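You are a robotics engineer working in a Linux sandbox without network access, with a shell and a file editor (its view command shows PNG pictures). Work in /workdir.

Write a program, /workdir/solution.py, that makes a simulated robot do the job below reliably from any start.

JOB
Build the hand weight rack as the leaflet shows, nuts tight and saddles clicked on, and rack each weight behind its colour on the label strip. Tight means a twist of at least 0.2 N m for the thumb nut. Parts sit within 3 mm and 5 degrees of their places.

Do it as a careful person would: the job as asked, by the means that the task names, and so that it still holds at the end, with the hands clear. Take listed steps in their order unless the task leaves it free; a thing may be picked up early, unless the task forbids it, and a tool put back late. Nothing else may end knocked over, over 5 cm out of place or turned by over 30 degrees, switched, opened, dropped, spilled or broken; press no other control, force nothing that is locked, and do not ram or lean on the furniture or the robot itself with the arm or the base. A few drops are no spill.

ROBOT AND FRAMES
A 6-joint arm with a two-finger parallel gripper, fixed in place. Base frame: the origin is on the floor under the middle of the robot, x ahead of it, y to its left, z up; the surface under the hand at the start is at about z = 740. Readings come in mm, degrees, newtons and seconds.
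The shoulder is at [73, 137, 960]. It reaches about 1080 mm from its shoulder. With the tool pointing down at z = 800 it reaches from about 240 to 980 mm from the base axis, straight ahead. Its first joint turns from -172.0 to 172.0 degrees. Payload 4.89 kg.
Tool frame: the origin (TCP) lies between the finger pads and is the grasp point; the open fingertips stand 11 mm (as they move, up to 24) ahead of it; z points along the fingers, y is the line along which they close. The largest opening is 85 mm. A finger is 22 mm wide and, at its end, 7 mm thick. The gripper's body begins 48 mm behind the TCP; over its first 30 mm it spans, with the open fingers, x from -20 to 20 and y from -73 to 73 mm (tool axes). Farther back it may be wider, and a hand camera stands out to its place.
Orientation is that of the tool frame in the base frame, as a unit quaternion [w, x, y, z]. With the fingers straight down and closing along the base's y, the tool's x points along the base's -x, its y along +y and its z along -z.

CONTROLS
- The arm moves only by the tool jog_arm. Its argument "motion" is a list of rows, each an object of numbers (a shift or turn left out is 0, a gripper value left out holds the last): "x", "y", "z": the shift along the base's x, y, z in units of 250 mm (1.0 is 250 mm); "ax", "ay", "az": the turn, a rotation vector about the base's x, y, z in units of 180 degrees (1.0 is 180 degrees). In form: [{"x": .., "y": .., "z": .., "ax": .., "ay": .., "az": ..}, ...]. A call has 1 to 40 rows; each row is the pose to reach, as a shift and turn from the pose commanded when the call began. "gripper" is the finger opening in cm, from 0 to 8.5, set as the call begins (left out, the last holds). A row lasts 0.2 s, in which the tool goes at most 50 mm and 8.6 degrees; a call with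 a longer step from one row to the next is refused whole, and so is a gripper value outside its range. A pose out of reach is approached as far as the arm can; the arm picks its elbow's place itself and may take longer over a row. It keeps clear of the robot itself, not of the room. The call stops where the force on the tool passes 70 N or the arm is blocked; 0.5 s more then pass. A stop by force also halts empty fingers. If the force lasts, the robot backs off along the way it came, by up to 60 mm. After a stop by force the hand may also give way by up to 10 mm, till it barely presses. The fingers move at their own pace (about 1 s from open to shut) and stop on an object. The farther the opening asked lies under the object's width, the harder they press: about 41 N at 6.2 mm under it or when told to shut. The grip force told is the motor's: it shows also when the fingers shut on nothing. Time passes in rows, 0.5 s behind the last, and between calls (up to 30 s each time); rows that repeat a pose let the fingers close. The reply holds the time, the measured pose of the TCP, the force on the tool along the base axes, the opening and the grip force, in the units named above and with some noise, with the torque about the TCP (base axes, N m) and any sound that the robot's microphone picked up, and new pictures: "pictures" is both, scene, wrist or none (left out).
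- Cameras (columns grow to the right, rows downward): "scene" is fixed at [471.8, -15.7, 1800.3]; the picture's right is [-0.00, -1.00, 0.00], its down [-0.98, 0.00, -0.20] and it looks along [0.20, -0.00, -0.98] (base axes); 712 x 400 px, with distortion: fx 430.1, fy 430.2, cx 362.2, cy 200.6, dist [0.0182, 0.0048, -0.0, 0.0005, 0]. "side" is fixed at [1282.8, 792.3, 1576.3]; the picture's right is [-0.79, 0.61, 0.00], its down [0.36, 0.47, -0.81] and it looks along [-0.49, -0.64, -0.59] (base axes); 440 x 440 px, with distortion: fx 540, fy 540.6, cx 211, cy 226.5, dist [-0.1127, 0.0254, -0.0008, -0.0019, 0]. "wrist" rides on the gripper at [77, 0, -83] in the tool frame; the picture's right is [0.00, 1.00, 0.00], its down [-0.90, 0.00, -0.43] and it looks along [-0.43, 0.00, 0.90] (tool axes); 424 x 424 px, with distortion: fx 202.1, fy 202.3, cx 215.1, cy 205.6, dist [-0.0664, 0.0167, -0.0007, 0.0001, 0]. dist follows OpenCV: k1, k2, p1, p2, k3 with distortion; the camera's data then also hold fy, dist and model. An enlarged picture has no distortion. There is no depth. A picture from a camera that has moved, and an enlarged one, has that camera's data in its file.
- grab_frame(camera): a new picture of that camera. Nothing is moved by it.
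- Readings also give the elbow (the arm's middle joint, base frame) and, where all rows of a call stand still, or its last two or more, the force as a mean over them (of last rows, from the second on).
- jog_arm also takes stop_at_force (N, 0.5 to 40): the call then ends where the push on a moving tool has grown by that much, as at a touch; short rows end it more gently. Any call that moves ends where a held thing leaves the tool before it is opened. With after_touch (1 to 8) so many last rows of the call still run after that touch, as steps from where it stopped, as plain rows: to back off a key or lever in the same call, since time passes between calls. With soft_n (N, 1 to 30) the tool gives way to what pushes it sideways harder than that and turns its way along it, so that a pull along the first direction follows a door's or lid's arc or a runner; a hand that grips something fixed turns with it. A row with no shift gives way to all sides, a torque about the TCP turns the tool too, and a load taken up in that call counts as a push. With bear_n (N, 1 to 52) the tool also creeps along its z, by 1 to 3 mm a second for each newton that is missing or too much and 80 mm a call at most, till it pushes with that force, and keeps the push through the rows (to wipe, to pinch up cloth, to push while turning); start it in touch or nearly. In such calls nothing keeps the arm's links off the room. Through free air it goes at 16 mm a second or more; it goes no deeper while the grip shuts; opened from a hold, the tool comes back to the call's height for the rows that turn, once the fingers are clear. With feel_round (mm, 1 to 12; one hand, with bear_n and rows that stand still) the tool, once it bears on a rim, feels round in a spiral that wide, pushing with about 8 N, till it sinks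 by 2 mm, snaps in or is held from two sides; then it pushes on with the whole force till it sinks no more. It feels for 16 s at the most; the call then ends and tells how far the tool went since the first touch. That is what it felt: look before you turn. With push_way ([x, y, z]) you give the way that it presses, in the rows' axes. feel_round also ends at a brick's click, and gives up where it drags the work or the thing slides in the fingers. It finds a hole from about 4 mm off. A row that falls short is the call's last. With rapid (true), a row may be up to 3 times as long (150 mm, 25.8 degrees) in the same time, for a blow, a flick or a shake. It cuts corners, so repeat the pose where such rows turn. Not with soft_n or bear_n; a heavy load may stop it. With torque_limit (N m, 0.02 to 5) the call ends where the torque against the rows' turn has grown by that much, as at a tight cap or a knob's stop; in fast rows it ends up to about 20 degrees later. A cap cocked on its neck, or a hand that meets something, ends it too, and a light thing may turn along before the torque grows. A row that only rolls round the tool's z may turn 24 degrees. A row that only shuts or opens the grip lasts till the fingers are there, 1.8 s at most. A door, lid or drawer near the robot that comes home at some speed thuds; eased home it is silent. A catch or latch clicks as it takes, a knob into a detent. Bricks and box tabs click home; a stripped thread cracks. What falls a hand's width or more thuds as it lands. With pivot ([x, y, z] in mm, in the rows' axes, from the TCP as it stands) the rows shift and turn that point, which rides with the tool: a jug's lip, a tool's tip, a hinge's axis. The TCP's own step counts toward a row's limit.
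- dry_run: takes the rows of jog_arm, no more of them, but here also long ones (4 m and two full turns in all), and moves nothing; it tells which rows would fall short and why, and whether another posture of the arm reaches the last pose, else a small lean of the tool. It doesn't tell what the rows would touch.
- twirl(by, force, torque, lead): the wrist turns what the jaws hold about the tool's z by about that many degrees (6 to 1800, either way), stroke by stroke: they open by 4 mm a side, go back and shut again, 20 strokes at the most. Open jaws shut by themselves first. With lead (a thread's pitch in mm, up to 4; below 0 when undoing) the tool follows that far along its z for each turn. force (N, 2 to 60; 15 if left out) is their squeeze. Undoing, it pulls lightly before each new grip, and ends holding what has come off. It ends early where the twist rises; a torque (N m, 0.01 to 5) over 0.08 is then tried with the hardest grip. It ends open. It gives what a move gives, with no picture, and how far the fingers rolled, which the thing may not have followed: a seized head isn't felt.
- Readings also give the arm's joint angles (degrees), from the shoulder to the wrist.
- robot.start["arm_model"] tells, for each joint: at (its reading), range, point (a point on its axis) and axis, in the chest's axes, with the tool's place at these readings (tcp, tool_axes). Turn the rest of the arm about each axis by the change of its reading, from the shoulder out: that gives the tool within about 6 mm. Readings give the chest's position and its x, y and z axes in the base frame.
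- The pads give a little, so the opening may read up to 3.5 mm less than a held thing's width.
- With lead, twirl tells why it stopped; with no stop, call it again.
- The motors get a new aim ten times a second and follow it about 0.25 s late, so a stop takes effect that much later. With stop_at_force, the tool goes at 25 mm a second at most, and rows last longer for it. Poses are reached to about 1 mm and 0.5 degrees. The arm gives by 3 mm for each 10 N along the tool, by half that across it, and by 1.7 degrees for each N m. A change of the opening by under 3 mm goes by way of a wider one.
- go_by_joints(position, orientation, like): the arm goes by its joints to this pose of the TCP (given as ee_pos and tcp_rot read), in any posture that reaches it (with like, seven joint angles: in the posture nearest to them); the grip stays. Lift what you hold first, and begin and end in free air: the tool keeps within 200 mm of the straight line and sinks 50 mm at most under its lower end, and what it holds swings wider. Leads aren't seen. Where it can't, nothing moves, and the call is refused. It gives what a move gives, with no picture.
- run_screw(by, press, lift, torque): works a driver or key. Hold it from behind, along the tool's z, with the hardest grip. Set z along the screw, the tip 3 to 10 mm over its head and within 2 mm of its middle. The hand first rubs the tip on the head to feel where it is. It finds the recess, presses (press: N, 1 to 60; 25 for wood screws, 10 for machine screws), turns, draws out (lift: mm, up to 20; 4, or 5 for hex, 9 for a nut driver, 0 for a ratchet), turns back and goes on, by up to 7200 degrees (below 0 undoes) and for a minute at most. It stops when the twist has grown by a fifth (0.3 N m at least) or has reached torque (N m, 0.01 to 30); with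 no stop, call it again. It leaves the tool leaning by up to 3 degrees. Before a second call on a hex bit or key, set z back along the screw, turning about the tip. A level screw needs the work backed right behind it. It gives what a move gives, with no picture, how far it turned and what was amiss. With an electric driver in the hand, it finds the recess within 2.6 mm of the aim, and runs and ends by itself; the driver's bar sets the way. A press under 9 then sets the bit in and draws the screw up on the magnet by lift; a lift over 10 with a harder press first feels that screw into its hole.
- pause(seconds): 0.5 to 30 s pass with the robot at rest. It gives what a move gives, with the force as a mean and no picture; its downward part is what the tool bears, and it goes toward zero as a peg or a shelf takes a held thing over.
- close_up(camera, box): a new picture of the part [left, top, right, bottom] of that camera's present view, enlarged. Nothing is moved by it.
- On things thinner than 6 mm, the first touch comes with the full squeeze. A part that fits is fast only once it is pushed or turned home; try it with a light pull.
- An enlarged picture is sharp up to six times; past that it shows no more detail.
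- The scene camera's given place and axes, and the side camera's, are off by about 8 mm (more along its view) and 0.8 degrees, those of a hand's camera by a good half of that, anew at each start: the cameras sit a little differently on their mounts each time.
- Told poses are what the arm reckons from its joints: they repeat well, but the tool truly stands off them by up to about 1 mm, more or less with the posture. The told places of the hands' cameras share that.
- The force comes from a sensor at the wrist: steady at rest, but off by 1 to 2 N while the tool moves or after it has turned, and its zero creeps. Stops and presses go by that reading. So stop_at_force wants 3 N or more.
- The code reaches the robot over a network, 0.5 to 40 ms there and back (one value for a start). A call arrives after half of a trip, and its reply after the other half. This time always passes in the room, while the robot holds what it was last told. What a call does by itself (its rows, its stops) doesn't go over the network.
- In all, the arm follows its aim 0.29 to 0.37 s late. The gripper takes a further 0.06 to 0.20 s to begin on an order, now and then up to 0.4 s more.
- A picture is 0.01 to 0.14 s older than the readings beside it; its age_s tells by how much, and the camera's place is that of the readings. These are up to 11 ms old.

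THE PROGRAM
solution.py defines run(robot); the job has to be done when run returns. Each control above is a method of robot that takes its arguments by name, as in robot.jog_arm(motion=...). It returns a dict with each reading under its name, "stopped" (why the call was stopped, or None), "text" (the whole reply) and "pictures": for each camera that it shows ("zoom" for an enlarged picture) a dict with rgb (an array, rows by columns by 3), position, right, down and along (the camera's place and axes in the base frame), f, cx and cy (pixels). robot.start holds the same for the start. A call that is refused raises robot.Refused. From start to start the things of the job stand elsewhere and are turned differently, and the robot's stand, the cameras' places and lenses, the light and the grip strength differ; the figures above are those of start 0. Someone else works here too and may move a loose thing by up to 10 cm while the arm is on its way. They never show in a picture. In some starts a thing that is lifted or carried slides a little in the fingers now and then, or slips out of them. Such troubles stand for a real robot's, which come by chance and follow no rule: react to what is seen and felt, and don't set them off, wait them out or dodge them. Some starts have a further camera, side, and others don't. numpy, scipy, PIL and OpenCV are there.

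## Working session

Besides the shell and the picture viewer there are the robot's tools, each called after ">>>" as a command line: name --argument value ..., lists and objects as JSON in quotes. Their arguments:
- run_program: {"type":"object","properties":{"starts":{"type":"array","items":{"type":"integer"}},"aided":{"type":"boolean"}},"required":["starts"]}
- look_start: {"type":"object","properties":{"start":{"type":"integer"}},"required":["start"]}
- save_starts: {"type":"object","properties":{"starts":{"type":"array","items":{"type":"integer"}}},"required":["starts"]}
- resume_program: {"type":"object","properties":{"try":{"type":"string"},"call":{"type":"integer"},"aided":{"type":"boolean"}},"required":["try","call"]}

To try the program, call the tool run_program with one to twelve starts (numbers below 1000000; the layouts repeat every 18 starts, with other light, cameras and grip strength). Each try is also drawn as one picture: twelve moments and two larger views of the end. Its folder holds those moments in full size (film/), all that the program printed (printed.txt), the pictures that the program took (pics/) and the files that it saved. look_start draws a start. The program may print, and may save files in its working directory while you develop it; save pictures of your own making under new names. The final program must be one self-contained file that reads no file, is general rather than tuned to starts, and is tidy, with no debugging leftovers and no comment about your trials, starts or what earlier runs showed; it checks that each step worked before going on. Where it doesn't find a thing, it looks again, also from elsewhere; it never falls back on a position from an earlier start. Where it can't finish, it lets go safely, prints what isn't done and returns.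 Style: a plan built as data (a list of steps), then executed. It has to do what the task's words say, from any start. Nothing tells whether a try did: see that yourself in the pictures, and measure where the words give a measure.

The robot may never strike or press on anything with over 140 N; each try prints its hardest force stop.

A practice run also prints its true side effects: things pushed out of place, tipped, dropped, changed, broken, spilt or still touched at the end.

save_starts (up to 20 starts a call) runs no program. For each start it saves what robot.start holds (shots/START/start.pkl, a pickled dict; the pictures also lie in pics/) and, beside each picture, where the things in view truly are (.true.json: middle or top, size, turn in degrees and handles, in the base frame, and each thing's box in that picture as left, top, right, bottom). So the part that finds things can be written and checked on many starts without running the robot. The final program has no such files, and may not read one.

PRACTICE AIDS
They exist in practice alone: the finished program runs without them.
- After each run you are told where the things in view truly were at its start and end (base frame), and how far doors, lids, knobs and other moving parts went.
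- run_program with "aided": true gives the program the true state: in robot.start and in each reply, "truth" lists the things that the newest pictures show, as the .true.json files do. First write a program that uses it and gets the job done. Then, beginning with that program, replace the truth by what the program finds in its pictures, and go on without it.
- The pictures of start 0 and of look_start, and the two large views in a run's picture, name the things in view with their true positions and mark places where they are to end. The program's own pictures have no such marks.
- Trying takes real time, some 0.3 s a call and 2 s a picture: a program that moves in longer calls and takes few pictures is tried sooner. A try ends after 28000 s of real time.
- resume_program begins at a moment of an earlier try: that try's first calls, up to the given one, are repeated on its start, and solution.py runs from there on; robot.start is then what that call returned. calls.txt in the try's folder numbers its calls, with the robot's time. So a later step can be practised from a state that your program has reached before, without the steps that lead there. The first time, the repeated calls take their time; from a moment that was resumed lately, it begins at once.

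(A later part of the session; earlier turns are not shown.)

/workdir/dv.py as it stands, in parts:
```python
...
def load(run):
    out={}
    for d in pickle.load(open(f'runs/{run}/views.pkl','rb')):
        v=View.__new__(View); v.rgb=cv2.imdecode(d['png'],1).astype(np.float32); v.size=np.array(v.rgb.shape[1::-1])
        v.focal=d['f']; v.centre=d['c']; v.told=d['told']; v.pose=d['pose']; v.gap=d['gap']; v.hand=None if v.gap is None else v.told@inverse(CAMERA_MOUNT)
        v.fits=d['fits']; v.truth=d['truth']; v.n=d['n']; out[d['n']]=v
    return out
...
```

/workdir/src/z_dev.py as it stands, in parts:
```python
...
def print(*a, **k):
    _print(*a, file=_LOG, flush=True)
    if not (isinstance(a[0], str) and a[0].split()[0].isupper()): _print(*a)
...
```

View /workdir/v/a.png

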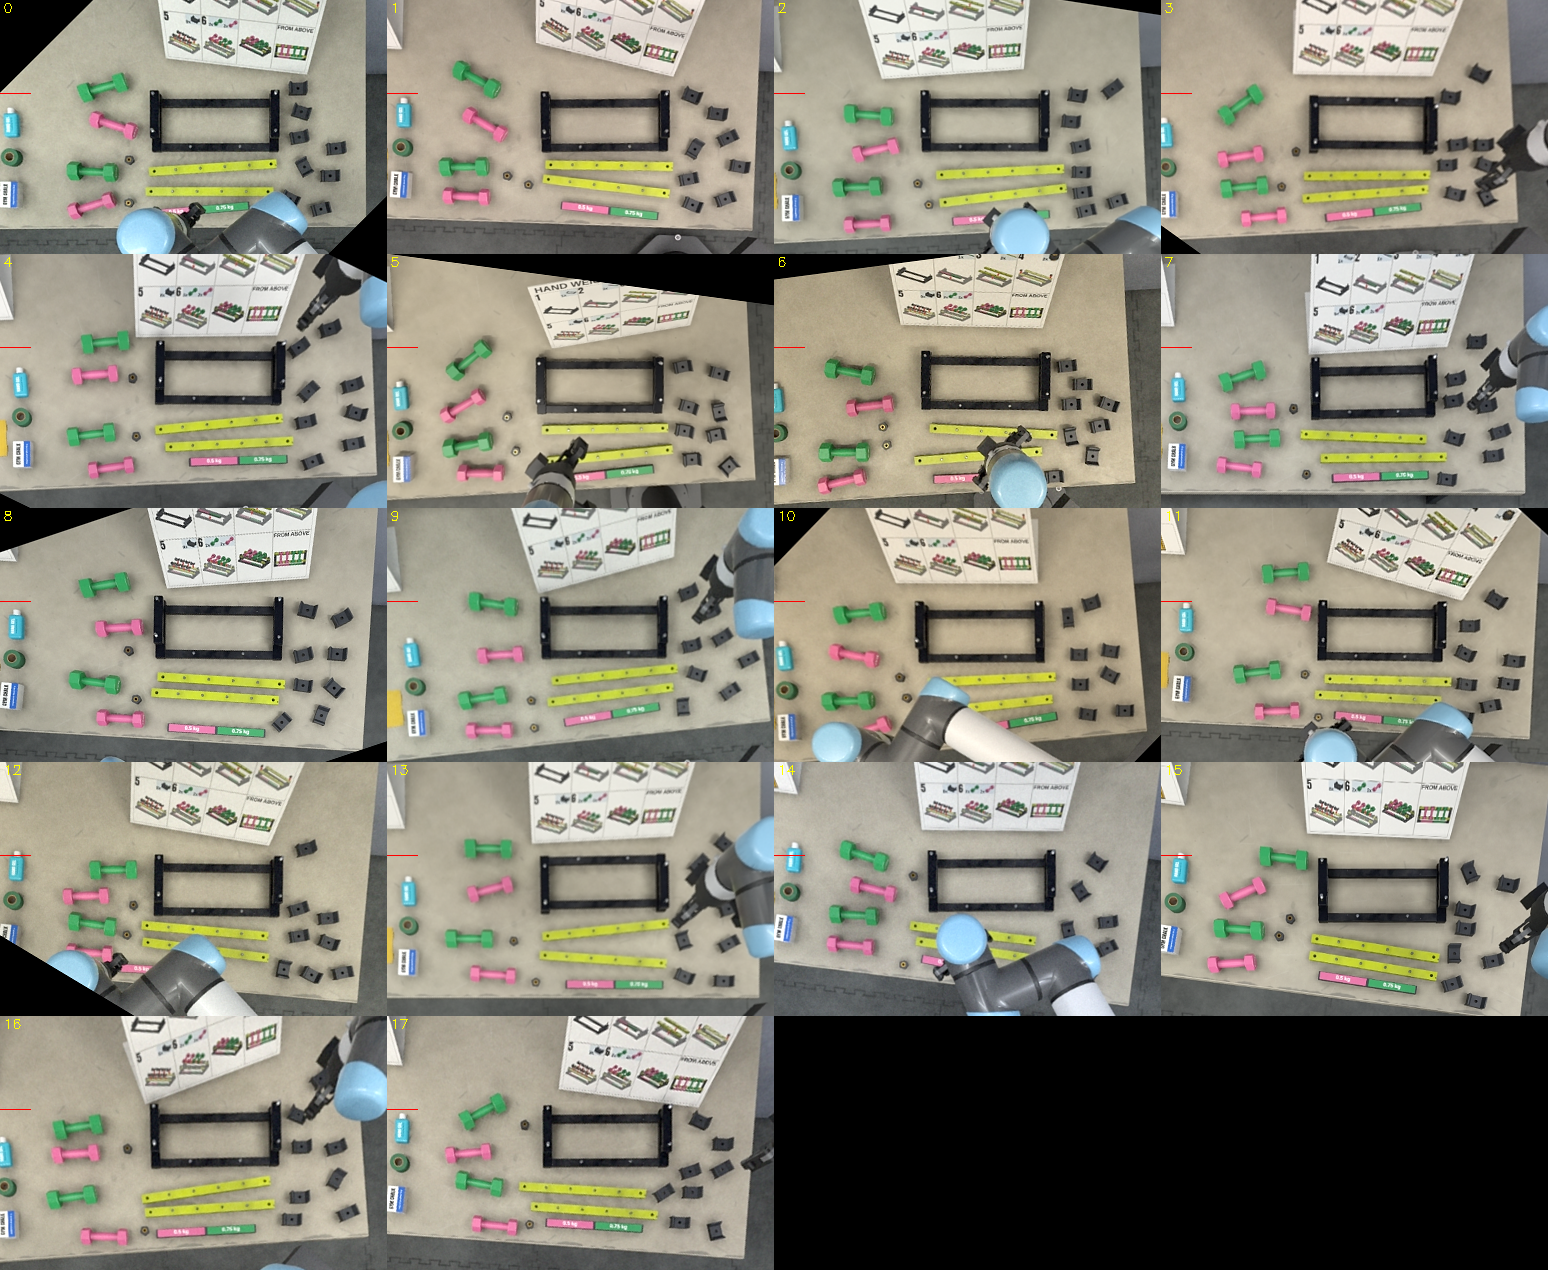

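```bash
cd /workdir && python3 - <<'EOF'
import pickle,numpy as np
np.set_printoptions(precision=2, suppress=True, linewidth=200)
for s in (0,5):
    st=pickle.load(open(f'shots/{s}/start.pkl','rb'))
    print(st.keys()); print(st['arm_model'])
for s in range(18):
    st=pickle.load(open(f'shots/{s}/start.pkl','rb'))
    print(s,st['ee_pos'],st['tcp_rot'],st['arm_model']['at'],st['arm_model']['point'][0])
EOF
```

```text
dict_keys(['stopped', 'text', 'time_s', 'ee_pos', 'tcp_rot', 'contact_force', 'ft_torque', 'finger_gap', 'gripper_force', 'joint angles', 'elbow', 'chest position', 'chest axes', 'pictures', 'arm_model'])
{'at': [-5.39, 0.65, 0.0, 105.0, 105.71, 90.08, -5.29], 'range': [[-170.0, 170.0], [-95.0, 112.0], [0.0, 0.0], [2.0, 164.0], [-66.0, 273.0], [-170.0, 170.0], [-175.0, 175.0]], 'point': [[60.0, 0.0, 0.0], [73.0, 137.4, 0.0], [73.0, 137.4, 0.0], [65.4, 6.5, 425.0], [441.2, -28.9, 319.3], [453.2, 97.5, 319.3], [552.8, 88.0, 219.4]], 'axis': [[0.0, 0.0, 1.0], [0.0939, 0.9956, 0.0], [0.0, 0.0, 0.0], [0.0939, 0.9956, 0.0], [-0.0939, -0.9956, 0.0], [-0.9956, 0.0939, -0.0012], [0.001, -0.0014, -1.0]], 'slides': [False, False, False, False, False, False, False], 'tcp': [553.0, 87.8, 77.4], 'tool_axes': [[-1.0, 0.0017, -0.001], [0.0017, 1.0, -0.0014], [0.001, -0.0014, -1.0]]}
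dict_keys(['stopped', 'text', 'time_s', 'ee_pos', 'tcp_rot', 'contact_force', 'ft_torque', 'finger_gap', 'gripper_force', 'joint angles', 'elbow', 'chest position', 'chest axes', 'pictures', 'arm_model'])
{'at': [-27.13, 11.27, 0.0, 85.8, 97.09, 90.01, -27.1], 'range': [[-170.0, 170.0], [-95.0, 112.0], [0.0, 0.0], [2.0, 164.0], [-66.0, 273.0], [-170.0, 170.0], [-175.0, 175.0]], 'point': [[60.0, 0.0, 0.0], [122.9, 122.8, 0.0], [122.9, 122.8, 0.0], [137.1, -31.6, 416.8], [483.3, -209.1, 368.6], [541.2, -96.0, 368.6], [630.2, -141.7, 268.6]], 'axis': [[0.0, 0.0, 1.0], [0.4561, 0.8899, 0.0], [0.0, 0.0, 0.0], [0.4561, 0.8899, 0.0], [-0.4561, -0.8899, 0.0], [-0.8899, 0.4561, -0.0003], [0.0002, -0.0004, -1.0]], 'slides': [False, False, False, False, False, False, False], 'tcp': [630.2, -141.7, 126.6], 'tool_axes': [[-1.0, 0.0005, -0.0002], [0.0005, 1.0, -0.0004], [0.0002, -0.0004, -1.0]]}
0 [553.0, 87.9, 1037.4] [0.001, 0.001, 1.0, -0.001] [-5.39, 0.65, 0.0, 105.0, 105.71, 90.08, -5.29] [60.0, 0.0, 0.0]
1 [410.6, 261.9, 1010.5] [0.0, 0.0, 1.0, 0.0] [18.95, -7.23, 0.0, 116.46, 109.26, 90.0, 18.98] [60.0, 0.0, 0.0]
2 [560.9, 10.9, 1081.3] [0.001, 0.001, 1.0, 0.001] [-14.32, -0.62, 0.0, 99.69, 99.12, 89.91, -14.24] [60.0, 0.0, 0.0]
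3 [417.7, -121.0, 1052.8] [0.0, 0.0, 1.0, 0.0] [-39.47, -18.2, 0.0, 118.33, 100.12, 89.99, -39.47] [60.0, 0.0, 0.0]
4 [513.2, -366.8, 1019.0] [0.0, 0.0, 1.0, 0.0] [-52.26, 12.56, 0.0, 94.33, 106.92, 90.02, -52.28] [60.0, 0.0, 0.0]
5 [630.3, -141.8, 1086.5] [0.0, 0.0, 1.0, 0.0] [-27.13, 11.27, 0.0, 85.8, 97.09, 90.01, -27.1] [60.0, 0.0, 0.0]
6 [445.3, -190.1, 1063.1] [0.0, 0.002, 1.0, 0.0] [-44.4, -10.45, 0.0, 111.14, 100.68, 90.06, -44.26] [60.0, 0.0, 0.0]
7 [539.3, -344.0, 1001.6] [0.0, 0.0, 1.0, 0.0] [-48.8, 14.18, 0.0, 94.97, 109.16, 90.0, -48.8] [60.0, 0.0, 0.0]
8 [589.0, 181.5, 1086.3] [0.0, 0.0, 1.0, 0.0] [5.1, 7.37, 0.0, 90.42, 97.81, 90.0, 5.11] [60.0, 0.0, 0.0]
9 [518.2, -336.3, 992.7] [0.0, 0.0, 1.0, 0.0] [-49.92, 11.78, 0.0, 99.36, 111.16, 90.0, -49.89] [60.0, 0.0, 0.0]
10 [555.8, 216.4, 1068.3] [0.0, 0.0, 1.0, 0.0] [9.23, 5.28, 0.0, 95.44, 100.7, 89.97, 9.22] [60.0, 0.0, 0.0]
11 [531.3, 161.3, 1023.5] [0.0, 0.0, 1.0, 0.0] [3.28, 0.85, 0.0, 106.89, 107.76, 90.0, 3.29] [60.0, 0.0, 0.0]
12 [605.9, 138.3, 1027.8] [0.0, 0.001, 1.0, 0.0] [0.48, 9.56, 0.0, 96.6, 106.15, 90.04, 0.52] [60.0, 0.0, 0.0]
13 [518.2, -130.0, 1047.0] [0.0, -0.001, 1.0, 0.001] [-32.19, -3.11, 0.0, 107.16, 104.0, 89.96, -32.24] [60.0, 0.0, 0.0]
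14 [561.2, 13.1, 1015.2] [0.001, 0.0, 1.0, 0.0] [-14.05, 1.6, 0.0, 107.38, 109.06, 89.96, -14.03] [60.0, 0.0, 0.0]
15 [372.9, -369.2, 1033.0] [0.0, 0.0, 1.0, 0.0] [-65.82, -1.54, 0.0, 107.82, 106.29, 90.0, -65.82] [60.0, 0.0, 0.0]
16 [368.5, -394.7, 1044.8] [0.0, 0.0, 1.0, 0.0] [-67.49, 0.42, 0.0, 104.07, 104.52, 89.99, -67.52] [60.0, 0.0, 0.0]
17 [362.7, -394.5, 1090.6] [0.0, 0.0, 1.0, -0.001] [-68.12, -1.33, 0.0, 99.03, 97.78, 90.0, -68.13] [60.0, 0.0, 0.0]
```

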